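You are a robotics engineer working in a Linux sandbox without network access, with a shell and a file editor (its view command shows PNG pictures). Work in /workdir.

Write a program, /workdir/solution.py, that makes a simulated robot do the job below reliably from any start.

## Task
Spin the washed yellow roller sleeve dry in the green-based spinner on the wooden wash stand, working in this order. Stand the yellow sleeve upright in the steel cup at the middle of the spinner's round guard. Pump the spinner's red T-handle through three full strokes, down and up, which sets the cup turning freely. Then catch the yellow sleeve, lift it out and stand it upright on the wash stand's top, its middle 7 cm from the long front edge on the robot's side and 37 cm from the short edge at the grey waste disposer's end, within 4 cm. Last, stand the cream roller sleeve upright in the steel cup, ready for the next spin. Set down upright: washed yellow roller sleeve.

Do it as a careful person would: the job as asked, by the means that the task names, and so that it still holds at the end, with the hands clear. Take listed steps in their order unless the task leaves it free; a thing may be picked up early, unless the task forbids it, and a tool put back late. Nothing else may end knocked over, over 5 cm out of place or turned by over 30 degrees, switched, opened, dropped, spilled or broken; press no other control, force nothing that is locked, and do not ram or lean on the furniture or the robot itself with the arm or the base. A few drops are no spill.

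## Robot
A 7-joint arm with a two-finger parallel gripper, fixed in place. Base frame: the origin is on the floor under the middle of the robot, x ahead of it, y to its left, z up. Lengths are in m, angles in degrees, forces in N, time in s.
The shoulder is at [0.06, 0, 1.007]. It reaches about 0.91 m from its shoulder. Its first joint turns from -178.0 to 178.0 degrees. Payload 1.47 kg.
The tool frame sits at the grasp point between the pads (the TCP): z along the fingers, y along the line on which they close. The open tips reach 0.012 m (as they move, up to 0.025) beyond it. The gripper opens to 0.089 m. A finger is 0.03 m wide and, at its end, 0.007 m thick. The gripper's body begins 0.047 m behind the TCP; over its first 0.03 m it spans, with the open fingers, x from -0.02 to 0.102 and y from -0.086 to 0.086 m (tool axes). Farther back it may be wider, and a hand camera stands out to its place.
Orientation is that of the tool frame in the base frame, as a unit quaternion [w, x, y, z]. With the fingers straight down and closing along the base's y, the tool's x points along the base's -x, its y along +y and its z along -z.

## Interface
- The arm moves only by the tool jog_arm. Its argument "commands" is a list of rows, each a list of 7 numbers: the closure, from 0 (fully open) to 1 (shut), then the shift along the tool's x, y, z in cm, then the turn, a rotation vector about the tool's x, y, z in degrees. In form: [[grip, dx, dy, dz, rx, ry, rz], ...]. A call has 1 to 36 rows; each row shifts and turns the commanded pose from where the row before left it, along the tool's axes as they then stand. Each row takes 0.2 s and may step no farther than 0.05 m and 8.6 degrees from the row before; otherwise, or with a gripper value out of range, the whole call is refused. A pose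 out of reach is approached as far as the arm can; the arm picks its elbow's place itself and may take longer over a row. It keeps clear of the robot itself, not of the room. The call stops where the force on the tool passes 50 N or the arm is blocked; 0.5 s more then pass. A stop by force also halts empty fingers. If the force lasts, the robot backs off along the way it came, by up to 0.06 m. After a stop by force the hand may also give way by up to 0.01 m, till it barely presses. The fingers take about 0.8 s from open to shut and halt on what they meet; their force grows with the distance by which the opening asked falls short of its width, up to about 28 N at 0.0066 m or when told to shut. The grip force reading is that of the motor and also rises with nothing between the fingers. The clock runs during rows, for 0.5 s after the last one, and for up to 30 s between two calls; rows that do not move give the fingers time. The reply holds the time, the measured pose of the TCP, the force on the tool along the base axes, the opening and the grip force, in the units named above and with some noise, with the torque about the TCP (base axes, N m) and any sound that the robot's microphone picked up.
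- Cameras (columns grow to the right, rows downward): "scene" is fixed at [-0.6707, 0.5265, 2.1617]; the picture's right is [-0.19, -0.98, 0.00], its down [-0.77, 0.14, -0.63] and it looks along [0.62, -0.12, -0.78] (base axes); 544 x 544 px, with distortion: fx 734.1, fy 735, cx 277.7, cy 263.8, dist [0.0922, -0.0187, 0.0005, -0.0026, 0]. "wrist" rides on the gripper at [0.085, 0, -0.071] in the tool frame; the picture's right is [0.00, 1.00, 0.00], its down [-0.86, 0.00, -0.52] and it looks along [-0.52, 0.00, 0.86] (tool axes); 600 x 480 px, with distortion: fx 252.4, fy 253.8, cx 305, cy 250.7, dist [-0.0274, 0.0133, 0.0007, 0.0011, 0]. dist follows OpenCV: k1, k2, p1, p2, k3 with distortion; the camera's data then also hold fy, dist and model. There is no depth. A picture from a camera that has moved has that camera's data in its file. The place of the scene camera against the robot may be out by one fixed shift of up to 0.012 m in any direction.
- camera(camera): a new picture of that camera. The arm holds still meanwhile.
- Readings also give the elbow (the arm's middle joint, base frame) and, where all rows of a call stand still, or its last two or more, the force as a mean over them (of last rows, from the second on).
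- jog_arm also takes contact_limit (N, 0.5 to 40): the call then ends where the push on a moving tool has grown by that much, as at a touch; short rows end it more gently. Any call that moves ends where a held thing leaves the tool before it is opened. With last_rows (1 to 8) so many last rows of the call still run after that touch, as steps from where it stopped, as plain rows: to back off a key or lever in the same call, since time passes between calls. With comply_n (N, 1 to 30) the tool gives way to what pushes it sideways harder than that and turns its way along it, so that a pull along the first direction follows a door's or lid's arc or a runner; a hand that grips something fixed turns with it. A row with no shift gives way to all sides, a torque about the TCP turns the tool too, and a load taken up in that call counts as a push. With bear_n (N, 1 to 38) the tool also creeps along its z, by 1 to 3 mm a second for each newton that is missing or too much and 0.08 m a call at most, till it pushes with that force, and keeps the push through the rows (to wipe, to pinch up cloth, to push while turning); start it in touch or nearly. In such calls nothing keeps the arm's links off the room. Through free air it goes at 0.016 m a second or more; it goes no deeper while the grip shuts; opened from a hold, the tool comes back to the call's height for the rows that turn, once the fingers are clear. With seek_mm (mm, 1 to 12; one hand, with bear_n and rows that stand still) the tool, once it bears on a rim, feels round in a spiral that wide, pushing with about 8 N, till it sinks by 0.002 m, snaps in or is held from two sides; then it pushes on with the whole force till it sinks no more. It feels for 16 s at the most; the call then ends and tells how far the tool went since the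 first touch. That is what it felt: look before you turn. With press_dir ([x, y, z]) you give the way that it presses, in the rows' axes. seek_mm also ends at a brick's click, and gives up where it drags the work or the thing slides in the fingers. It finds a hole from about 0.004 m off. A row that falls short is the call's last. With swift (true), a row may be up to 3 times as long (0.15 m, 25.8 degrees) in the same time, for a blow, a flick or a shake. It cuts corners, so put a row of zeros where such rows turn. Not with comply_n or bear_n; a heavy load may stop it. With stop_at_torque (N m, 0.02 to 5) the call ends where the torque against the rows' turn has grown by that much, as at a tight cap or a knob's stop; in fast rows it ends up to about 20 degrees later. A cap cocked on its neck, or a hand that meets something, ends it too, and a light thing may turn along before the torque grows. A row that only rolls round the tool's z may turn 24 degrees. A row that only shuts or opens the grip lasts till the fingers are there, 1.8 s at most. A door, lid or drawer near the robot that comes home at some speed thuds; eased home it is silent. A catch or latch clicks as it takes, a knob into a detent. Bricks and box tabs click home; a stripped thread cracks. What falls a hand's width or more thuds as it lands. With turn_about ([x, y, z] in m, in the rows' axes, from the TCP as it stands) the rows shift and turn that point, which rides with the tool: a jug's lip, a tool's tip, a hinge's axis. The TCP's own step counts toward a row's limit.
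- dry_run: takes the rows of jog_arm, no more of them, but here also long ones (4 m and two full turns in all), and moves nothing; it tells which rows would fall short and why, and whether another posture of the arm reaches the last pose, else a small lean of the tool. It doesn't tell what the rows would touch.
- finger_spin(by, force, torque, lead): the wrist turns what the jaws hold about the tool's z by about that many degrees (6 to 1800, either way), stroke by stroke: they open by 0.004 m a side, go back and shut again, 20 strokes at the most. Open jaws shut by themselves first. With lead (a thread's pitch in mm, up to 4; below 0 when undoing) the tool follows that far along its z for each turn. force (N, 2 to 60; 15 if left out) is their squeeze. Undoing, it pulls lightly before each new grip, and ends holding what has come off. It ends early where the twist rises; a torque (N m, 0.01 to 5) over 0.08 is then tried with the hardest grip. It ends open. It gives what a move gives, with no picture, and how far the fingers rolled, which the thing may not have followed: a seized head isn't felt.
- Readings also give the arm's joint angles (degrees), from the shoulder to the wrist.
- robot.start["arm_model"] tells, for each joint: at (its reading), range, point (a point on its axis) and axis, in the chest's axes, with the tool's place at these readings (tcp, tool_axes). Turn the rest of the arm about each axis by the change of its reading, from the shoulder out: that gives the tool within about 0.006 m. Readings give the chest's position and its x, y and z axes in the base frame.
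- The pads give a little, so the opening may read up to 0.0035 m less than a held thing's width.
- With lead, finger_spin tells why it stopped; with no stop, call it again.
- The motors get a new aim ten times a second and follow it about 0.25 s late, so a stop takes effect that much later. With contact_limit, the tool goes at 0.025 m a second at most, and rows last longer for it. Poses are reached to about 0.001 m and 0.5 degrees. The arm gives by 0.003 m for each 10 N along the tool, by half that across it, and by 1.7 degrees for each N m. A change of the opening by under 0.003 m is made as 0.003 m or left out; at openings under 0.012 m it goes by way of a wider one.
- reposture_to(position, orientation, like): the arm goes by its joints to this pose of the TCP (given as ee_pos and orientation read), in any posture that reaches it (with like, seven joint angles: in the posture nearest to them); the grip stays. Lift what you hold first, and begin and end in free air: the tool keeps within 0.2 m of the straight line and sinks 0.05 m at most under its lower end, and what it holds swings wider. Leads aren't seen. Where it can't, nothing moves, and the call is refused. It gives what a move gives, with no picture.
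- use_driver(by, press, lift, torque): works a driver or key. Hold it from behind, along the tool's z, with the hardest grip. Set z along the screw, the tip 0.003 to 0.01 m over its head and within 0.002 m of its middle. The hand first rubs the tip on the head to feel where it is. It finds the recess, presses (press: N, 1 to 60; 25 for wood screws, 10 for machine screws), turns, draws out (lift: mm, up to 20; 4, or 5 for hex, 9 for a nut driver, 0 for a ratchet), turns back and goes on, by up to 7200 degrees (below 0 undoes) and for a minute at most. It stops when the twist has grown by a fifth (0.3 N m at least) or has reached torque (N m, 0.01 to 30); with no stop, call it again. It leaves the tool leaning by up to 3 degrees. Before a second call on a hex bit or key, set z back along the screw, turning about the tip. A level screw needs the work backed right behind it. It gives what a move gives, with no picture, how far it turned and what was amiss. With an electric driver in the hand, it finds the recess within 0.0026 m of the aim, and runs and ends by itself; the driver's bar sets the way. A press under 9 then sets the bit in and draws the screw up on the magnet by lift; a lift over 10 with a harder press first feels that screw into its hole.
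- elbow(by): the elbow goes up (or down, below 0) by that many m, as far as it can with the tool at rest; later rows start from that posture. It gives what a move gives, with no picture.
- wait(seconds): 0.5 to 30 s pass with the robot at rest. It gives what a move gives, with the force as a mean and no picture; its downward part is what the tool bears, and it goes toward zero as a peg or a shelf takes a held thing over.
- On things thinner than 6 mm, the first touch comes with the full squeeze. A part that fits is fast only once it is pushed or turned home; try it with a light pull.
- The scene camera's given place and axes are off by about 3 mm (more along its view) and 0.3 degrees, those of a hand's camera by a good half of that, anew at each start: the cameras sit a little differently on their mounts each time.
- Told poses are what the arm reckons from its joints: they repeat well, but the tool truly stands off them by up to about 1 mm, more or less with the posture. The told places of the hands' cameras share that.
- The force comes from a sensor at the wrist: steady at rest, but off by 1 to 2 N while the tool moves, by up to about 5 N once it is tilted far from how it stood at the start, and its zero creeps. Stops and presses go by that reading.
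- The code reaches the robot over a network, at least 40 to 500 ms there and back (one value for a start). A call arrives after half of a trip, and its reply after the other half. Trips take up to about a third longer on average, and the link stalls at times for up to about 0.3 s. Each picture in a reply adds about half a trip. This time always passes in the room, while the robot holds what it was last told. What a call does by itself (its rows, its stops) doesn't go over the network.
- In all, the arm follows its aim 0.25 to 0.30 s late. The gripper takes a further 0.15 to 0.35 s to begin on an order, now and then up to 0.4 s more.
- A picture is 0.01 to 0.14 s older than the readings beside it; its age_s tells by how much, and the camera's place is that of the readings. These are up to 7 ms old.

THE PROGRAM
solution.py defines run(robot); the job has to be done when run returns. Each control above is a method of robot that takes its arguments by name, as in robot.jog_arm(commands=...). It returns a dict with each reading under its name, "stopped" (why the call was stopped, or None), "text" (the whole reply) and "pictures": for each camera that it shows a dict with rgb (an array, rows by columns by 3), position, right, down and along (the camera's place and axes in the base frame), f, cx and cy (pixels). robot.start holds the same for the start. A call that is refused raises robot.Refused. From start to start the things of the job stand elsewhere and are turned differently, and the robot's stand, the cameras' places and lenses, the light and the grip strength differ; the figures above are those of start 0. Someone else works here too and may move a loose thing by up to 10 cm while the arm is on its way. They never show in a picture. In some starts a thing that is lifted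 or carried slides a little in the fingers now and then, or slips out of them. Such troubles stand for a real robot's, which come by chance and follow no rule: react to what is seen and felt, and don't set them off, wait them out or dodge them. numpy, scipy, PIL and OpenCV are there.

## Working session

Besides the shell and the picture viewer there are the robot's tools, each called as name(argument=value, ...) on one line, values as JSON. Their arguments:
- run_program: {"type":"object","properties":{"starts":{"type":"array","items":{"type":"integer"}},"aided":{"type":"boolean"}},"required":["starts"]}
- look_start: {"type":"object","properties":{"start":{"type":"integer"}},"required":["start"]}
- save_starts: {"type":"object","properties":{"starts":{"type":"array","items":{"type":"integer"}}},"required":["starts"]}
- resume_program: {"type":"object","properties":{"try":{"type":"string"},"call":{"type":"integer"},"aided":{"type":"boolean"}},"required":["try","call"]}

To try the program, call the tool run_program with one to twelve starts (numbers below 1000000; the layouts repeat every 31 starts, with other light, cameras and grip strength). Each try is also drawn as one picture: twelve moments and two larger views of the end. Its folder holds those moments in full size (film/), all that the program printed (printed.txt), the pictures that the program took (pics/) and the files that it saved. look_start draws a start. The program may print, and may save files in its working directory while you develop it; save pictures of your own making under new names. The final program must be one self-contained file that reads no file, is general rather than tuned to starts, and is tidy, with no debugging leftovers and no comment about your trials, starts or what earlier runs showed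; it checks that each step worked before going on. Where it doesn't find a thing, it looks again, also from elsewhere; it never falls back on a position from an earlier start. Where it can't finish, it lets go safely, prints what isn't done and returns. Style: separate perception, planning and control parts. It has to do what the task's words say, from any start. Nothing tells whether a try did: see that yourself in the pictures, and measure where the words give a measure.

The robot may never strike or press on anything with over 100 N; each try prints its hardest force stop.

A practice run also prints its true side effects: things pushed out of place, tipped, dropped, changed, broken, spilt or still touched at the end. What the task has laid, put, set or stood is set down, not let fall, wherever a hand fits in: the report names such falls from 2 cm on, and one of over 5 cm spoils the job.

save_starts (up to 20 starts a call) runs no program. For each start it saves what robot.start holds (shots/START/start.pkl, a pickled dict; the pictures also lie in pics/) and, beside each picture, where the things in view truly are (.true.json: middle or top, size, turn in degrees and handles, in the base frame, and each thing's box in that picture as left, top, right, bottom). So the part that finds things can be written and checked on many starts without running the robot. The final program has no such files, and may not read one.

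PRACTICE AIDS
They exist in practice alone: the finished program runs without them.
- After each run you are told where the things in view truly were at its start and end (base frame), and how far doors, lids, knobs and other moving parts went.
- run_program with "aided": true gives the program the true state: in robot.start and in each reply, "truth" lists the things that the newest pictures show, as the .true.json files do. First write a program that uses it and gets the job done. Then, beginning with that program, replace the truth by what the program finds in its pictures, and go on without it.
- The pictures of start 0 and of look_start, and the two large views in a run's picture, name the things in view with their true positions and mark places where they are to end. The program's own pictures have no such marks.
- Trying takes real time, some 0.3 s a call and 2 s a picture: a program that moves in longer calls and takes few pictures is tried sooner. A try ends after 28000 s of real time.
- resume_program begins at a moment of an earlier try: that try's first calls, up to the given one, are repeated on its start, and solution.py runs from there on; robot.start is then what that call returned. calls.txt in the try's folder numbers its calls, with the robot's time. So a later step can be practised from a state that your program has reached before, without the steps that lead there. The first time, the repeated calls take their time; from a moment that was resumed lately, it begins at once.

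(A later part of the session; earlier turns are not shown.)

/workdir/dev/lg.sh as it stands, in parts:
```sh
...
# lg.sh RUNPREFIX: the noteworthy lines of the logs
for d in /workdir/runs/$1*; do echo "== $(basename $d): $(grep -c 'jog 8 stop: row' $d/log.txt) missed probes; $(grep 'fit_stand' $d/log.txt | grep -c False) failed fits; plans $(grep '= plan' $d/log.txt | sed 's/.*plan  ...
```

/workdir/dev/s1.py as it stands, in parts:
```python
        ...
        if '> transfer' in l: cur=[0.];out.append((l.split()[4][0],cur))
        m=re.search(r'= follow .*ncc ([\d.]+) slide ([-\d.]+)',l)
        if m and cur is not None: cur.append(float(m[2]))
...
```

```bash
cd /workdir; for s in 96 133; do grep -E "follow|TRUTH|> grip|jog 8|> release" runs/037_start$s/log.txt | sed 's/  */ /g' | cut -d' ' -f4- | sed 's/(.*s)//; s/= follow //' | tr '\n' '|' | sed 's/| *TRUTH/  T/g' | tr '|' '\n' | cut -c1-125; echo; done
```

```text
> grip yellow P[ 0.001 -0.2616 1.1608]
pic12 ncc 0.87 slide 0.2 tilt 0.4 dfoot 1.1 gap 0.0320 sq 14.0   T [ 1. -1.9 0.2] tilt 1 0.2 squash 0.56
pic13 ncc 0.86 slide 0.2 tilt 0.6 dfoot 1.3 gap 0.0320 sq 13.7   T [ 1.1 -2.2 -0.1] tilt 1 0.3 squash 0.55
pic14 ncc 0.83 slide 0.4 tilt 1.0 dfoot 2.1 gap 0.0320 sq 13.2   T [ 0.7 -2. 0.4] tilt 1 0.4 squash 0.55
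pic15 ncc 0.81 slide 0.3 tilt 0.6 dfoot 1.3 gap 0.0320 sq 13.4   T [ 1. -1.9 0.3] tilt 1 0.1 squash 0.55
pic16 ncc 0.80 slide 0.5 tilt 1.1 dfoot 2.2 gap 0.0320 sq 14.1   T [ 1.5 -2.6 0.6] tilt 1 0.7 squash 0.55
pic17 ncc 0.79 slide 0.7 tilt 1.6 dfoot 3.5 gap 0.0320 sq 13.8   T [ 1.1 -1.8 0.6] tilt 1 1.1 squash 0.55
pic18 ncc 0.81 slide 0.5 tilt 1.0 dfoot 2.0 gap 0.0320 sq 14.2   T [ 0.8 -2.7 0.3] tilt 1 0.6 squash 0.55
jog 8 stop: F [-0.3 -0.2 -0.3] z 1.2103 []
> release P[-0.2033 -0.1145 1.2005]
> grip yellow P[-0.2126 -0.0957 1.2106]
pic31 ncc 0.84 slide -0.0 tilt -0.1 dfoot -0.3 gap 0.0313 sq 9.0   T [ 1. -2.1 0.2] tilt 0 0.3 squash 0.56
pic32 ncc 0.81 slide 0.0 tilt -0.1 dfoot -0.3 gap 0.0313 sq 9.0   T [ 0.7 -2.2 0.2] tilt 0 0.2 squash 0.57
pic33 ncc 0.82 slide 0.1 tilt 0.0 dfoot 0.1 gap 0.0308 sq 9.2   T [ 0.1 -1.9 -0.2] tilt 0 0.1 squash 0.56
pic34 ncc 0.84 slide 0.1 tilt 0.3 dfoot 0.8 gap 0.0313 sq 9.6   T [ 0.4 -2.2 -0.2] tilt 0 0.2 squash 0.56
pic35 ncc 0.82 slide 0.2 tilt 0.3 dfoot 0.8 gap 0.0308 sq 9.1   T [ 1.1 -2. 0.3] tilt 0 0.1 squash 0.56
pic36 ncc 0.81 slide -0.1 tilt -0.3 dfoot -0.9 gap 0.0308 sq 9.2   T [ 1. -2.3 0.2] tilt 0 0.3 squash 0.56
pic37 ncc 0.81 slide -0.1 tilt -0.3 dfoot -0.9 gap 0.0308 sq 9.5   T [ 0.9 -2.6 -0.7] tilt 0 0.3 squash 0.55
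> release P[ 0.0056 -0.2375 1.1178]
> grip cream P[-0.2194 -0.2417 1.1814]
pic46 ncc 0.92 slide 0.1 tilt 0.3 dfoot 0.8 gap 0.0325 sq 14.1   T [ 0.5 -2. -0.3] tilt 1 0.3 squash 0.56
pic47 ncc 0.90 slide 0.2 tilt 0.5 dfoot 1.1 gap 0.0325 sq 14.1   T [ 0.3 -2. -0.4] tilt 1 0.5 squash 0.56
pic48 ncc 0.86 slide -0.1 tilt -0.2 dfoot -0.4 gap 0.0325 sq 14.2   T [ 0.6 -2.1 -1. ] tilt 1 0.5 squash 0.56
pic49 ncc 0.85 slide -0.1 tilt -0.3 dfoot -0.6 gap 0.0325 sq 14.1   T [ 1.3 -2.4 -0.8] tilt 1 0.6 squash 0.56
pic50 ncc 0.86 slide -0.0 tilt 0.0 dfoot 0.1 gap 0.0325 sq 14.5   T [ 0.7 -2.3 -0.8] tilt 1 0.3 squash 0.56
pic51 ncc 0.87 slide 0.0 tilt 0.2 dfoot 0.6 gap 0.0325 sq 14.3   T [ 1. -1.3 0.1] tilt 1 0.3 squash 0.56
pic52 ncc 0.87 slide -0.0 tilt -0.0 dfoot 0.0 gap 0.0325 sq 14.2   T [ 0.7 -2. -0.6] tilt 1 0.4 squash 0.56
jog 8 stop: F [-0.4 0.1 -0.4] z 1.21 []
> release P[-0.2349 -0.1033 1.2027]

> grip yellow P[ 0.0704 -0.1837 1.1073]
pic12 ncc 0.90 slide 0.2 tilt 0.5 dfoot 1.1 gap 0.0325 sq 13.3   T [-0.3 0.6 0.4] tilt 1 0.3 squash 0.56
pic13 ncc 0.82 slide 0.3 tilt 0.8 dfoot 1.7 gap 0.0325 sq 13.2   T [-0.6 1.5 0.4] tilt 1 0.6 squash 0.56
pic14 ncc 0.78 slide 0.2 tilt 0.7 dfoot 1.7 gap 0.0325 sq 13.3   T [-0.6 1.1 -0.2] tilt 2 0.3 squash 0.56
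pic15 ncc 0.82 slide 0.3 tilt 0.7 dfoot 1.5 gap 0.0325 sq 13.2   T [-0.9 1.6 0.5] tilt 1 0.2 squash 0.55
pic16 ncc 0.84 slide 0.2 tilt 0.5 dfoot 1.0 gap 0.0325 sq 13.3   T [-0.7 1.6 -0.1] tilt 1 0.5 squash 0.55
pic17 ncc 0.82 slide 0.2 tilt 0.5 dfoot 1.0 gap 0.0325 sq 13.6   T [-0.7 0.7 0.2] tilt 1 0.4 squash 0.55
pic18 ncc 0.77 slide -0.1 tilt 1.3 dfoot 2.8 gap 0.0316 sq 12.3   T [-0.9 1.6 0.6] tilt 1 0.6 squash 0.58
pic19 ncc 0.77 slide -0.1 tilt 1.4 dfoot 3.1 gap 0.0313 sq 10.3   T [-0.9 2.2 -0.3] tilt 1 0.6 squash 0.58
jog 8 stop: row 6: touch F [-0.2 0.2 0.5] z 1.2183 []
pic20 ncc 0.78 slide -0.1 tilt 1.0 dfoot 1.9 gap 0.0313 sq 10.2   T [-0.4 1.9 -0.1] tilt 1 0.2 squash 0.58
pic21 ncc 0.78 slide -0.2 tilt 0.9 dfoot 1.8 gap 0.0313 sq 10.5   T [-0.2 1.9 -0.4] tilt 1 0.3 squash 0.58
jog 8 stop: row 6: touch F [0.1 0.2 0.3] z 1.2187 []
pic22 ncc 0.79 slide -0.2 tilt 0.8 dfoot 1.4 gap 0.0307 sq 10.4   T [-0.4 1.6 0.7] tilt 1 0.3 squash 0.58
pic23 ncc 0.78 slide -0.2 tilt 0.8 dfoot 1.4 gap 0.0307 sq 10.9   T [0.2 2.2 0.3] tilt 1 0.3 squash 0.58
jog 8 stop: F [ 0.1 0. -0.8] z 1.2088 []
> release P[-0.1996 -0.1165 1.2268]
> grip yellow P[-0.2897 -0.0967 1.2 ]
pic36 ncc 0.95 slide 0.0 tilt 0.1 dfoot 0.2 gap 0.0328 sq 13.8   T [ 0. -0.8 -0.3] tilt 1 0.1 squash 0.56
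pic37 ncc 0.94 slide 0.1 tilt 0.2 dfoot 0.3 gap 0.0328 sq 14.2   T [ 0.8 -1. -0.6] tilt 1 0.2 squash 0.56
pic38 ncc 0.93 slide 0.0 tilt 0.1 dfoot 0.2 gap 0.0328 sq 14.3   T [ 0.2 -1. -0.5] tilt 1 0.1 squash 0.56
pic39 ncc 0.94 slide 0.0 tilt 0.1 dfoot 0.2 gap 0.0328 sq 14.2   T [ 0.3 -0.8 -0.2] tilt 1 0.1 squash 0.55
pic40 ncc 0.89 slide 0.2 tilt 0.3 dfoot 0.6 gap 0.0328 sq 14.6   T [ 0.3 -1. -0. ] tilt 1 0.5 squash 0.56
pic41 ncc 0.89 slide 0.3 tilt 0.5 dfoot 1.3 gap 0.0328 sq 13.8   T [ 0.7 -0.7 -0.2] tilt 1 0.4 squash 0.56
> release P[-0.0402 -0.193 1.123 ]
> grip cream P[-0.2666 -0.2474 1.1698]
pic50 ncc 0.96 slide 0.0 tilt 0.1 dfoot 0.0 gap 0.0325 sq 13.5   T [ 1. -1. -0.4] tilt 0 0.3 squash 0.56
pic51 ncc 0.96 slide 0.1 tilt 0.2 dfoot 0.3 gap 0.0325 sq 12.9   T [ 0.3 -0.5 0.2] tilt 0 0.2 squash 0.56
pic52 ncc 0.92 slide 0.1 tilt 0.1 dfoot 0.1 gap 0.0325 sq 13.2   T [ 0.9 -0.8 -0.4] tilt 1 0.5 squash 0.56
pic53 ncc 0.90 slide 0.2 tilt 0.5 dfoot 1.2 gap 0.0325 sq 13.7   T [ 0.9 -0.6 0. ] tilt 1 0.5 squash 0.56
pic54 ncc 0.89 slide 0.2 tilt 0.5 dfoot 1.3 gap 0.0319 sq 12.8   T [0.3 0.1 0.6] tilt 1 0.4 squash 0.58
pic55 ncc 0.89 slide 0.1 tilt 0.4 dfoot 1.2 gap 0.0319 sq 12.3   T [ 0.9 -1. -0.1] tilt 1 0.4 squash 0.58
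jog 8 stop: F [ 0.3 0.5 -0.8] z 1.2097 []
> release P[-0.264 -0.1308 1.2153]
```

```bash
cd /workdir/dev && cat build.sh && ./build.sh && cd .. && wc solution.py && awk 'length>120' solution.py | wc -l && grep -n "GRIP_GAP\|SQUASH" solution.py && diff dev/final_032.py solution.py
```

```text
#!/bin/sh
# build.sh [dev]: concatenates the parts; with "dev" the logging wrapper is appended
cd /workdir/dev
cat src/a_head.py src/b1_picture.py src/b2_fit.py src/b3_models.py src/c_plan.py src/d_control.py src/e_job.py > full.py
if [ "$1" = dev ]; then cat full.py devlog.py $2 > ../solution.py; else grep -v 'self\.info = ' full.py > ../solution.py; fi
 1455  8614 73523 solution.py
0
459:    STEP, PATCH_HALF, SPIN_MARGIN, SQUASH = 0.0005, (0.016, 0.035), 0.013, 0.56
468:        self.pattern = self.unwrap(self.grain(picture), picture, (0, 0, 0, self.SQUASH), (0, 0))
492:        grain, state = self.grain(picture), np.array([0, -0.004, -0.016, self.SQUASH + 0.02])
853:GRIP_PITCH, GRIP_GAP = 25, 0.028
861:    return np.concatenate([hand_spheres(GRIP_GAP), sleeve_spheres(held)])
876:    room = tool_room(blend(tool, goals, 0.5), goals, hand_spheres(GRIP_GAP), HEATER)
909:                   tool_room(at, lifted, hand_spheres(GRIP_GAP), solids),
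925:    hand = hand_spheres(GRIP_GAP)
1208:            self.hand.set_gap(GRIP_GAP)
1209:            if not self.hand.feels_something() or self.hand.gap > GRIP_GAP + 0.01:
459c459
<     STEP, PATCH_HALF, SPIN_MARGIN = 0.0005, (0.016, 0.035), 0.013
---
>     STEP, PATCH_HALF, SPIN_MARGIN, SQUASH = 0.0005, (0.016, 0.035), 0.013, 0.56
468c468
<         self.pattern = self.unwrap(self.grain(picture), picture, (0, 0, 0, 0.72), (0, 0))
---
>         self.pattern = self.unwrap(self.grain(picture), picture, (0, 0, 0, self.SQUASH), (0, 0))
492c492
<         grain, state = self.grain(picture), np.array([0, -0.004, -0.016, 0.74])
---
>         grain, state = self.grain(picture), np.array([0, -0.004, -0.016, self.SQUASH + 0.02])
853c853
< GRIP_PITCH, GRIP_GAP = 25, 0.039
---
> GRIP_PITCH, GRIP_GAP = 25, 0.028
1209c1209
<             if not self.hand.feels_something() or self.hand.gap > GRIP_GAP + 0.006:
---
>             if not self.hand.feels_something() or self.hand.gap > GRIP_GAP + 0.01:
```

```bash
cd /workdir; ls
```

```text
dev
pics
runs
shots
solution.py
start0
```

```bash
cd /workdir && cp solution.py dev/final_038.py && rm -rf __pycache__ && python -c "import ast;ast.parse(open('solution.py').read())"
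```

```text
(no output)
```

run_program(starts=[186,187,188,189,190,191,192,193,194,195,196,197])

```text
start 186: the program ran to its end; ended at 309 s after 147 calls; force stops 0; side effects: none; picture: runs/038_start186/film.png
truly, at the start (base frame, m): washed roller sleeve middle [0.291, 0.31, 1.014], turned -45.0 degrees; roller spinner cup top [0.177, 0.615, 0.952], turned -45.0 degrees; roller spinner plunger middle [0.283, 0.509, 1.122], slid to -0.0 (shut 0.0, open 0.08); wash stand top top [0.368, 0.453, 0.9], turned -45.0 degrees; roller sleeve middle [0.192, 0.382, 1.014], turned 140.0 degrees; water heater switch middle [0.262, 0.475, 1.415], turned to -7.0 degrees (shut -7.0, open 7.0); waste disposer reset button middle [0.47, 0.265, 1.162], slid to -0.0 (shut 0.0, open 0.003); water heater thermostat middle [0.138, 0.59, 1.405], turned to 0.0 degrees (shut 0.0, open 160.0)
truly, at the end (base frame, m): washed roller sleeve middle [0.315, 0.337, 1.014], turned 65.0 degrees; roller spinner plunger middle [0.283, 0.509, 1.122], slid to -0.0 (shut 0.0, open 0.08); wash stand top top [0.368, 0.453, 0.9], turned -45.0 degrees; roller sleeve middle [0.177, 0.614, 1.066], turned 120.0 degrees; water heater switch middle [0.262, 0.475, 1.415], turned to -7.0 degrees (shut -7.0, open 7.0); water heater thermostat middle [0.138, 0.59, 1.405], turned to 0.0 degrees (shut 0.0, open 160.0); waste disposer reset button middle [0.47, 0.265, 1.162], slid to -0.0 (shut 0.0, open 0.003); roller spinner spindle middle [0.177, 0.615, 0.97], turned to 7298.9 degrees (shut 0.0, open 360.0); hex crank wrench middle [0.333, 0.225, 0.907], turned -45.0 degrees; waste disposer shaft middle [0.523, 0.269, 0.986], turned to 0.0 degrees (shut 0.0, open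 360.0)
truly, parts that move: roller spinner plunger slides from 0 (shut) to 80 (open) mm: -0 at the start, -0 to 80 on the way, -0 at the end; water heater switch turns from -7 (shut) to 7 (open) degrees: -7 at the start, -7 to -7 on the way, -7 at the end; waste disposer reset button slides from 0 (shut) to 3 (open) mm: -0 at the start, -0 to -0 on the way, -0 at the end; water heater thermostat turns from 0 (shut) to 160 (open) degrees: 0 at the start, 0 to 0 on the way, 0 at the end; roller spinner spindle turns from 0 (shut) to 360 (open) degrees: 0 at the start, 0 to 7298.9 on the way, 7298.9 at the end; water heater inlet valve turns from 90 (shut) to 0 (open) degrees: 90 at the start, 90 to 90 on the way, 90 at the end; waste disposer shaft turns from 0 (shut) to 360 (open) degrees: 0 at the start, 0 to 0 on the way, 0 at the end; waste disposer switch turns from -7 (shut) to 7 (open) degrees: -7 at the start, -7 to -7 on the way, -7 at the end
Done: the yellow sleeve is spun and stands on the wash stand, the cream one stands in the cup.

start 187: the program ran to its end; ended at 222 s after 199 calls; force stops 0; side effects: none; picture: runs/038_start187/film.png
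truly, at the start (base frame, m): washed roller sleeve middle [0.376, 0.351, 1.014], turned 1.0 degrees; roller spinner cup top [0.318, 0.615, 0.952], turned -45.0 degrees; roller spinner plunger middle [0.424, 0.509, 1.122], slid to -0.0 (shut 0.0, open 0.08); wash stand top top [0.509, 0.453, 0.9], turned -45.0 degrees; roller sleeve middle [0.283, 0.429, 1.014], turned -60.0 degrees; waste disposer reset button middle [0.612, 0.265, 1.162], slid to -0.0 (shut 0.0, open 0.003)
truly, at the end (base frame, m): washed roller sleeve middle [0.436, 0.34, 1.014], turned -136.0 degrees; roller spinner plunger middle [0.424, 0.509, 1.122], slid to -0.0 (shut 0.0, open 0.08); wash stand top top [0.509, 0.453, 0.9], turned -45.0 degrees; roller sleeve middle [0.318, 0.615, 1.066], turned -45.0 degrees; water heater switch middle [0.404, 0.475, 1.415], turned to -7.0 degrees (shut -7.0, open 7.0); water heater thermostat middle [0.279, 0.59, 1.405], turned to 0.0 degrees (shut 0.0, open 160.0); water heater inlet valve middle [0.432, 0.724, 1.23], turned to 90.0 degrees (shut 90.0, open 0.0)
truly, parts that move: roller spinner plunger slides from 0 (shut) to 80 (open) mm: -0 at the start, -0 to 80 on the way, -0 at the end; waste disposer reset button slides from 0 (shut) to 3 (open) mm: -0 at the start, -0 to -0 on the way, -0 at the end; water heater switch turns from -7 (shut) to 7 (open) degrees: -7 at the start, -7 to -7 on the way, -7 at the end; water heater thermostat turns from 0 (shut) to 160 (open) degrees: 0 at the start, 0 to 0 on the way, 0 at the end; water heater inlet valve turns from 90 (shut) to 0 (open) degrees: 90 at the start, 90 to 90 on the way, 90 at the end; roller spinner spindle turns from 0 (shut) to 360 (open) degrees: 0 at the start, -0.2 to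 7818.9 on the way, 7818.8 at the end; waste disposer shaft turns from 0 (shut) to 360 (open) degrees: 0 at the start, 0 to 0 on the way, 0 at the end; waste disposer switch turns from -7 (shut) to 7 (open) degrees: -7 at the start, -7 to -7 on the way, -7 at the end
Done: the yellow sleeve is spun and stands on the wash stand, the cream one stands in the cup.

start 188: the program ran to its end; ended at 248 s after 130 calls; force stops 0; side effects: none; picture: runs/038_start188/film.png
truly, at the start (base frame, m): washed roller sleeve middle [0.474, 0.035, 1.014], turned 60.0 degrees; roller spinner plunger middle [0.495, 0.226, 1.122], slid to -0.0 (shut 0.0, open 0.08); wash stand top top [0.58, 0.17, 0.9], turned -45.0 degrees; roller sleeve middle [0.262, 0.242, 1.014], turned 58.0 degrees; water heater switch middle [0.475, 0.192, 1.415], turned to -7.0 degrees (shut -7.0, open 7.0); water heater thermostat middle [0.35, 0.308, 1.405], turned to 0.0 degrees (shut 0.0, open 160.0); water heater inlet valve middle [0.503, 0.442, 1.23], turned to 90.0 degrees (shut 90.0, open 0.0); waste disposer reset button middle [0.682, -0.017, 1.162], slid to -0.0 (shut 0.0, open 0.003)
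truly, at the end (base frame, m): washed roller sleeve middle [0.508, 0.058, 1.014], turned -152.0 degrees; roller spinner cup top [0.389, 0.332, 0.952], turned 175.0 degrees; roller spinner plunger middle [0.495, 0.226, 1.122], slid to -0.0 (shut 0.0, open 0.08); wash stand top top [0.58, 0.17, 0.9], turned -45.0 degrees; roller sleeve middle [0.389, 0.332, 1.066], turned 116.0 degrees; water heater thermostat middle [0.35, 0.308, 1.405], turned to 0.0 degrees (shut 0.0, open 160.0); water heater switch middle [0.475, 0.192, 1.415], turned to -7.0 degrees (shut -7.0, open 7.0); water heater inlet valve middle [0.503, 0.442, 1.23], turned to 90.0 degrees (shut 90.0, open 0.0); roller spinner spindle middle [0.389, 0.332, 0.97], turned to 7419.5 degrees (shut 0.0, open 360.0)
truly, parts that move: roller spinner plunger slides from 0 (shut) to 80 (open) mm: -0 at the start, -0 to 80 on the way, -0 at the end; water heater switch turns from -7 (shut) to 7 (open) degrees: -7 at the start, -7 to -7 on the way, -7 at the end; water heater thermostat turns from 0 (shut) to 160 (open) degrees: 0 at the start, 0 to 0 on the way, 0 at the end; water heater inlet valve turns from 90 (shut) to 0 (open) degrees: 90 at the start, 90 to 90 on the way, 90 at the end; waste disposer reset button slides from 0 (shut) to 3 (open) mm: -0 at the start, -0 to -0 on the way, -0 at the end; roller spinner spindle turns from 0 (shut) to 360 (open) degrees: 0 at the start, 0 to 7420.2 on the way, 7419.5 at the end; waste disposer switch turns from -7 (shut) to 7 (open) degrees: -7 at the start, -7 to -7 on the way, -7 at the end; waste disposer shaft turns from 0 (shut) to 360 (open) degrees: 0 at the start, 0 to 0 on the way, 0 at the end
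Done: the yellow sleeve is spun and stands on the wash stand, the cream one stands in the cup.

start 189: the program ran to its end; ended at 196 s after 128 calls; force stops 0; side effects: none; picture: runs/038_start189/film.png
truly, at the start (base frame, m): washed roller sleeve middle [0.258, 0.425, 1.014], turned 154.0 degrees; roller spinner cup top [0.177, 0.686, 0.952], turned -45.0 degrees; roller spinner plunger middle [0.283, 0.58, 1.122], slid to -0.0 (shut 0.0, open 0.08); wash stand top top [0.368, 0.523, 0.9], turned -45.0 degrees; roller sleeve middle [0.074, 0.59, 1.014], turned -133.0 degrees; water heater switch middle [0.263, 0.546, 1.415], turned to -7.0 degrees (shut -7.0, open 7.0); waste disposer reset button middle [0.47, 0.336, 1.162], slid to -0.0 (shut 0.0, open 0.003); water heater thermostat middle [0.138, 0.661, 1.405], turned to 0.0 degrees (shut 0.0, open 160.0)
truly, at the end (base frame, m): washed roller sleeve middle [0.299, 0.41, 1.014], turned -141.0 degrees; roller spinner plunger middle [0.283, 0.58, 1.122], slid to -0.0 (shut 0.0, open 0.08); wash stand top top [0.368, 0.523, 0.9], turned -45.0 degrees; roller sleeve middle [0.174, 0.686, 1.066], turned -167.0 degrees; water heater switch middle [0.263, 0.546, 1.415], turned to -7.0 degrees (shut -7.0, open 7.0); water heater thermostat middle [0.138, 0.661, 1.405], turned to 0.0 degrees (shut 0.0, open 160.0); waste disposer reset button middle [0.47, 0.336, 1.162], slid to -0.0 (shut 0.0, open 0.003); water heater inlet valve middle [0.291, 0.795, 1.23], turned to 90.0 degrees (shut 90.0, open 0.0)
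truly, parts that move: roller spinner plunger slides from 0 (shut) to 80 (open) mm: -0 at the start, -0 to 80 on the way, -0 at the end; water heater switch turns from -7 (shut) to 7 (open) degrees: -7 at the start, -7 to -7 on the way, -7 at the end; waste disposer reset button slides from 0 (shut) to 3 (open) mm: -0 at the start, -0 to -0 on the way, -0 at the end; water heater thermostat turns from 0 (shut) to 160 (open) degrees: 0 at the start, 0 to 0 on the way, 0 at the end; waste disposer switch turns from -7 (shut) to 7 (open) degrees: -7 at the start, -7 to -7 on the way, -7 at the end; water heater inlet valve turns from 90 (shut) to 0 (open) degrees: 90 at the start, 90 to 90 on the way, 90 at the end; roller spinner spindle turns from 0 (shut) to 360 (open) degrees: 0 at the start, 0 to 7922.4 on the way, 7922.4 at the end; waste disposer shaft turns from 0 (shut) to 360 (open) degrees: 0 at the start, 0 to 0 on the way, 0 at the end
Done: the yellow sleeve is spun and stands on the wash stand, the cream one stands in the cup.

start 190: the program ran to its end; ended at 210 s after 125 calls; force stops 0; side effects: none; picture: runs/038_start190/film.png
truly, at the start (base frame, m): washed roller sleeve middle [0.552, -0.218, 1.014], turned 0.0 degrees; roller spinner plunger middle [0.71, -0.09, 1.122], slid to -0.0 (shut 0.0, open 0.08); wash stand top top [0.73, -0.19, 0.9], turned -90.0 degrees; roller sleeve middle [0.569, -0.019, 1.014], turned -65.0 degrees
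truly, at the end (base frame, m): washed roller sleeve middle [0.6, -0.218, 1.014], turned 88.0 degrees; roller spinner cup top [0.71, 0.06, 0.952], turned -38.0 degrees; roller spinner plunger middle [0.71, -0.09, 1.122], slid to -0.0 (shut 0.0, open 0.08); wash stand top top [0.73, -0.19, 0.9], turned -90.0 degrees; roller sleeve middle [0.711, 0.06, 1.066], turned -56.0 degrees; water heater thermostat middle [0.665, 0.07, 1.405], turned to 0.0 degrees (shut 0.0, open 160.0); water heater switch middle [0.671, -0.1, 1.415], turned to -7.0 degrees (shut -7.0, open 7.0); water heater inlet valve middle [0.868, 0.056, 1.23], turned to 90.0 degrees (shut 90.0, open 0.0); roller spinner spindle middle [0.71, 0.06, 0.97], turned to 7252.3 degrees (shut 0.0, open 360.0)
truly, parts that move: roller spinner plunger slides from 0 (shut) to 80 (open) mm: -0 at the start, -0 to 80 on the way, -0 at the end; water heater switch turns from -7 (shut) to 7 (open) degrees: -7 at the start, -7 to -7 on the way, -7 at the end; water heater thermostat turns from 0 (shut) to 160 (open) degrees: 0 at the start, 0 to 0 on the way, 0 at the end; water heater inlet valve turns from 90 (shut) to 0 (open) degrees: 90 at the start, 90 to 90 on the way, 90 at the end; roller spinner spindle turns from 0 (shut) to 360 (open) degrees: 0 at the start, -0.5 to 7255 on the way, 7252.3 at the end; waste disposer reset button slides from 0 (shut) to 3 (open) mm: -0 at the start, -0 to -0 on the way, -0 at the end; waste disposer shaft turns from 0 (shut) to 360 (open) degrees: 0 at the start, 0 to 0 on the way, 0 at the end; waste disposer switch turns from -7 (shut) to 7 (open) degrees: -7 at the start, -7 to -7 on the way, -7 at the end
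Done: the yellow sleeve is spun and stands on the wash stand, the cream one stands in the cup.

start 191: the program ran to its end; ended at 203 s after 125 calls; force stops 0; side effects: none; picture: runs/038_start191/film.png
truly, at the start (base frame, m): washed roller sleeve middle [0.325, 0.299, 1.014], turned 99.0 degrees; roller spinner cup top [0.247, 0.545, 0.952], turned -45.0 degrees; roller spinner plunger middle [0.353, 0.439, 1.122], slid to -0.0 (shut 0.0, open 0.08); roller sleeve middle [0.094, 0.482, 1.014], turned -21.0 degrees; water heater switch middle [0.333, 0.404, 1.415], turned to -7.0 degrees (shut -7.0, open 7.0); waste disposer reset button middle [0.541, 0.195, 1.162], slid to -0.0 (shut 0.0, open 0.003); water heater thermostat middle [0.208, 0.52, 1.405], turned to 0.0 degrees (shut 0.0, open 160.0)
truly, at the end (base frame, m): washed roller sleeve middle [0.365, 0.269, 1.014], turned 173.0 degrees; roller spinner plunger middle [0.353, 0.439, 1.122], slid to -0.0 (shut 0.0, open 0.08); wash stand top top [0.438, 0.382, 0.9], turned -45.0 degrees; roller sleeve middle [0.246, 0.544, 1.066], turned -38.0 degrees; water heater switch middle [0.333, 0.404, 1.415], turned to -7.0 degrees (shut -7.0, open 7.0); water heater thermostat middle [0.208, 0.52, 1.405], turned to 0.0 degrees (shut 0.0, open 160.0); waste disposer reset button middle [0.541, 0.195, 1.162], slid to -0.0 (shut 0.0, open 0.003)
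truly, parts that move: roller spinner plunger slides from 0 (shut) to 80 (open) mm: -0 at the start, -0 to 80 on the way, -0 at the end; water heater switch turns from -7 (shut) to 7 (open) degrees: -7 at the start, -7 to -7 on the way, -7 at the end; waste disposer reset button slides from 0 (shut) to 3 (open) mm: -0 at the start, -0 to -0 on the way, -0 at the end; water heater thermostat turns from 0 (shut) to 160 (open) degrees: 0 at the start, 0 to 0 on the way, 0 at the end; water heater inlet valve turns from 90 (shut) to 0 (open) degrees: 90 at the start, 90 to 90 on the way, 90 at the end; roller spinner spindle turns from 0 (shut) to 360 (open) degrees: 0 at the start, -2 to 7277.9 on the way, 7276.3 at the end; waste disposer shaft turns from 0 (shut) to 360 (open) degrees: 0 at the start, 0 to 0 on the way, 0 at the end; waste disposer switch turns from -7 (shut) to 7 (open) degrees: -7 at the start, -7 to -7 on the way, -7 at the end
Done: the yellow sleeve is spun and stands on the wash stand, the cream one stands in the cup.

start 192: the program ran to its end; ended at 208 s after 123 calls; force stops 0; side effects: none; picture: runs/038_start192/film.png
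truly, at the start (base frame, m): washed roller sleeve middle [0.355, 0.291, 1.014], turned 74.0 degrees; roller spinner cup top [0.318, 0.544, 0.952], turned -45.0 degrees; roller spinner plunger middle [0.424, 0.438, 1.122], slid to -0.0 (shut 0.0, open 0.08); wash stand top top [0.509, 0.382, 0.9], turned -45.0 degrees; roller sleeve middle [0.248, 0.388, 1.014], turned -41.0 degrees; waste disposer reset button middle [0.612, 0.194, 1.162], slid to -0.0 (shut 0.0, open 0.003); hex crank wrench middle [0.475, 0.155, 0.907], turned -45.0 degrees; water heater switch middle [0.404, 0.404, 1.415], turned to -7.0 degrees (shut -7.0, open 7.0); waste disposer switch middle [0.634, 0.061, 0.94], turned to -7.0 degrees (shut -7.0, open 7.0); waste disposer shaft middle [0.665, 0.198, 0.986], turned to 0.0 degrees (shut 0.0, open 360.0)
truly, at the end (base frame, m): washed roller sleeve middle [0.44, 0.269, 1.014], turned -116.0 degrees; roller spinner cup top [0.318, 0.544, 0.952], turned 122.0 degrees; roller spinner plunger middle [0.424, 0.438, 1.122], slid to -0.0 (shut 0.0, open 0.08); wash stand top top [0.509, 0.382, 0.9], turned -45.0 degrees; roller sleeve middle [0.319, 0.544, 1.066], turned -31.0 degrees; water heater switch middle [0.404, 0.404, 1.415], turned to -7.0 degrees (shut -7.0, open 7.0); water heater thermostat middle [0.279, 0.52, 1.405], turned to 0.0 degrees (shut 0.0, open 160.0)
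truly, parts that move: roller spinner plunger slides from 0 (shut) to 80 (open) mm: -0 at the start, -0 to 80 on the way, -0 at the end; waste disposer reset button slides from 0 (shut) to 3 (open) mm: -0 at the start, -0 to -0 on the way, -0 at the end; water heater switch turns from -7 (shut) to 7 (open) degrees: -7 at the start, -7 to -7 on the way, -7 at the end; waste disposer switch turns from -7 (shut) to 7 (open) degrees: -7 at the start, -7 to -7 on the way, -7 at the end; waste disposer shaft turns from 0 (shut) to 360 (open) degrees: 0 at the start, 0 to 0 on the way, 0 at the end; water heater thermostat turns from 0 (shut) to 160 (open) degrees: 0 at the start, 0 to 0 on the way, 0 at the end; water heater inlet valve turns from 90 (shut) to 0 (open) degrees: 90 at the start, 90 to 90 on the way, 90 at the end; roller spinner spindle turns from 0 (shut) to 360 (open) degrees: 0 at the start, 0 to 7012.1 on the way, 7006.9 at the end
Done: the yellow sleeve is spun and stands on the wash stand, the cream one stands in the cup.

start 193: the program ran to its end; ended at 229 s after 130 calls; force stops 0; side effects: none; picture: runs/038_start193/film.png
truly, at the start (base frame, m): washed roller sleeve middle [0.289, 0.399, 1.014], turned -105.0 degrees; roller spinner plunger middle [0.19, 0.51, 1.122], slid to -0.0 (shut 0.0, open 0.08); wash stand top top [0.29, 0.53, 0.9], turned 0.0 degrees; roller sleeve middle [0.131, 0.373, 1.014], turned 0.0 degrees
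truly, at the end (base frame, m): washed roller sleeve middle [0.32, 0.401, 1.014], turned 34.0 degrees; roller spinner cup top [0.04, 0.51, 0.952], turned -168.0 degrees; roller spinner plunger middle [0.19, 0.51, 1.122], slid to -0.0 (shut 0.0, open 0.08); wash stand top top [0.29, 0.53, 0.9], turned 0.0 degrees; roller sleeve middle [0.041, 0.508, 1.066], turned 28.0 degrees; water heater thermostat middle [0.03, 0.465, 1.405], turned to 0.0 degrees (shut 0.0, open 160.0); water heater switch middle [0.2, 0.471, 1.415], turned to -7.0 degrees (shut -7.0, open 7.0)
truly, parts that move: roller spinner plunger slides from 0 (shut) to 80 (open) mm: -0 at the start, -0 to 80 on the way, -0 at the end; water heater switch turns from -7 (shut) to 7 (open) degrees: -7 at the start, -7 to -7 on the way, -7 at the end; water heater thermostat turns from 0 (shut) to 160 (open) degrees: 0 at the start, 0 to 0 on the way, 0 at the end; water heater inlet valve turns from 90 (shut) to 0 (open) degrees: 90 at the start, 90 to 90 on the way, 90 at the end; roller spinner spindle turns from 0 (shut) to 360 (open) degrees: 0 at the start, 0 to 7391.8 on the way, 7391.8 at the end; waste disposer reset button slides from 0 (shut) to 3 (open) mm: -0 at the start, -0 to -0 on the way, -0 at the end; waste disposer switch turns from -7 (shut) to 7 (open) degrees: -7 at the start, -7 to -7 on the way, -7 at the end; waste disposer shaft turns from 0 (shut) to 360 (open) degrees: 0 at the start, 0 to 0 on the way, 0 at the end
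Done: the yellow sleeve is spun and stands on the wash stand, the cream one stands in the cup.

start 194: the program ran to its end; ended at 193 s after 126 calls; force stops 0; side effects: none; picture: runs/038_start194/film.png
truly, at the start (base frame, m): washed roller sleeve middle [0.376, -0.255, 1.014], turned 106.0 degrees; roller spinner plunger middle [0.509, -0.283, 1.122], slid to -0.0 (shut 0.0, open 0.08); wash stand top top [0.453, -0.368, 0.9], turned -135.0 degrees; roller sleeve middle [0.501, -0.088, 1.014], turned -92.0 degrees; water heater switch middle [0.475, -0.263, 1.415], turned to -7.0 degrees (shut -7.0, open 7.0); waste disposer reset button middle [0.265, -0.47, 1.162], slid to -0.0 (shut 0.0, open 0.003); water heater thermostat middle [0.59, -0.138, 1.405], turned to 0.0 degrees (shut 0.0, open 160.0)
truly, at the end (base frame, m): washed roller sleeve middle [0.341, -0.298, 1.014], turned -141.0 degrees; roller spinner cup top [0.615, -0.177, 0.952], turned -16.0 degrees; roller spinner plunger middle [0.509, -0.283, 1.122], slid to -0.0 (shut 0.0, open 0.08); wash stand top top [0.453, -0.368, 0.9], turned -135.0 degrees; roller sleeve middle [0.614, -0.175, 1.066], turned -68.0 degrees; water heater switch middle [0.475, -0.263, 1.415], turned to -7.0 degrees (shut -7.0, open 7.0); water heater thermostat middle [0.59, -0.138, 1.405], turned to 0.0 degrees (shut 0.0, open 160.0)
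truly, parts that move: roller spinner plunger slides from 0 (shut) to 80 (open) mm: -0 at the start, -0 to 80 on the way, -0 at the end; water heater switch turns from -7 (shut) to 7 (open) degrees: -7 at the start, -7 to -7 on the way, -7 at the end; waste disposer reset button slides from 0 (shut) to 3 (open) mm: -0 at the start, -0 to -0 on the way, -0 at the end; water heater thermostat turns from 0 (shut) to 160 (open) degrees: 0 at the start, 0 to 0 on the way, 0 at the end; roller spinner spindle turns from 0 (shut) to 360 (open) degrees: 0 at the start, 0 to 7681.3 on the way, 7679.2 at the end; water heater inlet valve turns from 90 (shut) to 0 (open) degrees: 90 at the start, 90 to 90 on the way, 90 at the end; waste disposer shaft turns from 0 (shut) to 360 (open) degrees: 0 at the start, 0 to 0 on the way, 0 at the end; waste disposer switch turns from -7 (shut) to 7 (open) degrees: -7 at the start, -7 to -7 on the way, -7 at the end
Done: the yellow sleeve is spun and stands on the wash stand, the cream one stands in the cup.

start 195: the program ran to its end; ended at 238 s after 126 calls; force stops 0; side effects: none; picture: runs/038_start195/film.png
truly, at the start (base frame, m): washed roller sleeve middle [0.413, 0.33, 1.014], turned 133.0 degrees; roller spinner cup top [0.354, 0.58, 0.952], turned -45.0 degrees; roller spinner plunger middle [0.46, 0.474, 1.122], slid to -0.0 (shut 0.0, open 0.08); wash stand top top [0.544, 0.417, 0.9], turned -45.0 degrees; roller sleeve middle [0.249, 0.477, 1.014], turned 166.0 degrees; waste disposer reset button middle [0.647, 0.23, 1.162], slid to -0.0 (shut 0.0, open 0.003); hex crank wrench middle [0.51, 0.19, 0.907], turned -45.0 degrees; water heater switch middle [0.439, 0.439, 1.415],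 turned to -7.0 degrees (shut -7.0, open 7.0)
truly, at the end (base frame, m): washed roller sleeve middle [0.475, 0.305, 1.014], turned 153.0 degrees; roller spinner plunger middle [0.46, 0.474, 1.122], slid to -0.0 (shut 0.0, open 0.08); wash stand top top [0.544, 0.417, 0.9], turned -45.0 degrees; roller sleeve middle [0.353, 0.58, 1.066], turned 163.0 degrees; water heater switch middle [0.439, 0.439, 1.415], turned to -7.0 degrees (shut -7.0, open 7.0); water heater thermostat middle [0.315, 0.555, 1.405], turned to 0.0 degrees (shut 0.0, open 160.0); waste disposer reset button middle [0.647, 0.23, 1.162], slid to -0.0 (shut 0.0, open 0.003)
truly, parts that move: roller spinner plunger slides from 0 (shut) to 80 (open) mm: -0 at the start, -0 to 80 on the way, -0 at the end; waste disposer reset button slides from 0 (shut) to 3 (open) mm: -0 at the start, -0 to -0 on the way, -0 at the end; water heater switch turns from -7 (shut) to 7 (open) degrees: -7 at the start, -7 to -7 on the way, -7 at the end; water heater thermostat turns from 0 (shut) to 160 (open) degrees: 0 at the start, 0 to 0 on the way, 0 at the end; water heater inlet valve turns from 90 (shut) to 0 (open) degrees: 90 at the start, 90 to 90 on the way, 90 at the end; roller spinner spindle turns from 0 (shut) to 360 (open) degrees: 0 at the start, 0 to 7224.8 on the way, 7224.5 at the end; waste disposer shaft turns from 0 (shut) to 360 (open) degrees: 0 at the start, 0 to 0 on the way, 0 at the end; waste disposer switch turns from -7 (shut) to 7 (open) degrees: -7 at the start, -7 to -7 on the way, -7 at the end
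Done: the yellow sleeve is spun and stands on the wash stand, the cream one stands in the cup.

start 196: the program ran to its end; ended at 211 s after 184 calls; force stops 0; side effects: none; picture: runs/038_start196/film.png
truly, at the start (base frame, m): washed roller sleeve middle [0.361, 0.218, 1.014], turned 92.0 degrees; roller spinner plunger middle [0.51, 0.11, 1.122], slid to -0.0 (shut 0.0, open 0.08); wash stand top top [0.53, 0.01, 0.9], turned -90.0 degrees; roller sleeve middle [0.375, 0.385, 1.014], turned -90.0 degrees; water heater switch middle [0.471, 0.1, 1.415], turned to -7.0 degrees (shut -7.0, open 7.0); hex crank wrench middle [0.345, -0.127, 0.907], turned -90.0 degrees; water heater thermostat middle [0.465, 0.27, 1.405], turned to 0.0 degrees (shut 0.0, open 160.0); waste disposer switch middle [0.391, -0.305, 0.94], turned to -7.0 degrees (shut -7.0, open 7.0); roller spinner spindle middle [0.51, 0.26, 0.97], turned to 0.0 degrees (shut 0.0, open 360.0)
truly, at the end (base frame, m): washed roller sleeve middle [0.401, -0.019, 1.014], turned 32.0 degrees; roller spinner plunger middle [0.51, 0.11, 1.122], slid to -0.0 (shut 0.0, open 0.08); wash stand top top [0.53, 0.01, 0.9], turned -90.0 degrees; roller sleeve middle [0.508, 0.262, 1.066], turned -110.0 degrees; water heater switch middle [0.471, 0.1, 1.415], turned to -7.0 degrees (shut -7.0, open 7.0); water heater thermostat middle [0.465, 0.27, 1.405], turned to 0.0 degrees (shut 0.0, open 160.0); waste disposer reset button middle [0.47, -0.195, 1.162], slid to -0.0 (shut 0.0, open 0.003); water heater inlet valve middle [0.668, 0.257, 1.23], turned to 90.0 degrees (shut 90.0, open 0.0)
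truly, parts that move: roller spinner plunger slides from 0 (shut) to 80 (open) mm: -0 at the start, -0 to 80 on the way, -0 at the end; water heater switch turns from -7 (shut) to 7 (open) degrees: -7 at the start, -7 to -7 on the way, -7 at the end; water heater thermostat turns from 0 (shut) to 160 (open) degrees: 0 at the start, 0 to 0 on the way, 0 at the end; waste disposer switch turns from -7 (shut) to 7 (open) degrees: -7 at the start, -7 to -7 on the way, -7 at the end; roller spinner spindle turns from 0 (shut) to 360 (open) degrees: 0 at the start, 0 to 7866.8 on the way, 7865.9 at the end; waste disposer reset button slides from 0 (shut) to 3 (open) mm: -0 at the start, -0 to -0 on the way, -0 at the end; waste disposer shaft turns from 0 (shut) to 360 (open) degrees: 0 at the start, 0 to 0 on the way, 0 at the end; water heater inlet valve turns from 90 (shut) to 0 (open) degrees: 90 at the start, 90 to 90 on the way, 90 at the end
Done: the yellow sleeve is spun and stands on the wash stand, the cream one stands in the cup.

start 197: the program ran to its end; ended at 205 s after 125 calls; force stops 0; side effects: none; picture: runs/038_start197/film.png
truly, at the start (base frame, m): washed roller sleeve middle [0.56, 0.283, 1.014], turned 133.0 degrees; roller spinner cup top [0.46, 0.544, 0.952], turned -45.0 degrees; roller spinner plunger middle [0.566, 0.438, 1.122], slid to -0.0 (shut 0.0, open 0.08); wash stand top top [0.651, 0.382, 0.9], turned -45.0 degrees; roller sleeve middle [0.407, 0.404, 1.014], turned -45.0 degrees; water heater switch middle [0.546, 0.404, 1.415], turned to -7.0 degrees (shut -7.0, open 7.0); water heater thermostat middle [0.421, 0.52, 1.405], turned to 0.0 degrees (shut 0.0, open 160.0)
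truly, at the end (base frame, m): washed roller sleeve middle [0.576, 0.271, 1.014], turned 66.0 degrees; roller spinner plunger middle [0.566, 0.438, 1.122], slid to -0.0 (shut 0.0, open 0.08); wash stand top top [0.651, 0.382, 0.9], turned -45.0 degrees; roller sleeve middle [0.459, 0.544, 1.066], turned -18.0 degrees; water heater thermostat middle [0.421, 0.52, 1.405], turned to 0.0 degrees (shut 0.0, open 160.0); water heater switch middle [0.546, 0.404, 1.415], turned to -7.0 degrees (shut -7.0, open 7.0)
truly, parts that move: roller spinner plunger slides from 0 (shut) to 80 (open) mm: -0 at the start, -0 to 80 on the way, -0 at the end; water heater switch turns from -7 (shut) to 7 (open) degrees: -7 at the start, -7 to -7 on the way, -7 at the end; water heater thermostat turns from 0 (shut) to 160 (open) degrees: 0 at the start, 0 to 0 on the way, 0 at the end; water heater inlet valve turns from 90 (shut) to 0 (open) degrees: 90 at the start, 90 to 90 on the way, 90 at the end; roller spinner spindle turns from 0 (shut) to 360 (open) degrees: 0 at the start, 0 to 7111.9 on the way, 7111.5 at the end; waste disposer reset button slides from 0 (shut) to 3 (open) mm: -0 at the start, -0 to -0 on the way, -0 at the end; waste disposer shaft turns from 0 (shut) to 360 (open) degrees: 0 at the start, 0 to 0 on the way, 0 at the end; waste disposer switch turns from -7 (shut) to 7 (open) degrees: -7 at the start, -7 to -7 on the way, -7 at the end
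Done: the yellow sleeve is spun and stands on the wash stand, the cream one stands in the cup.
```

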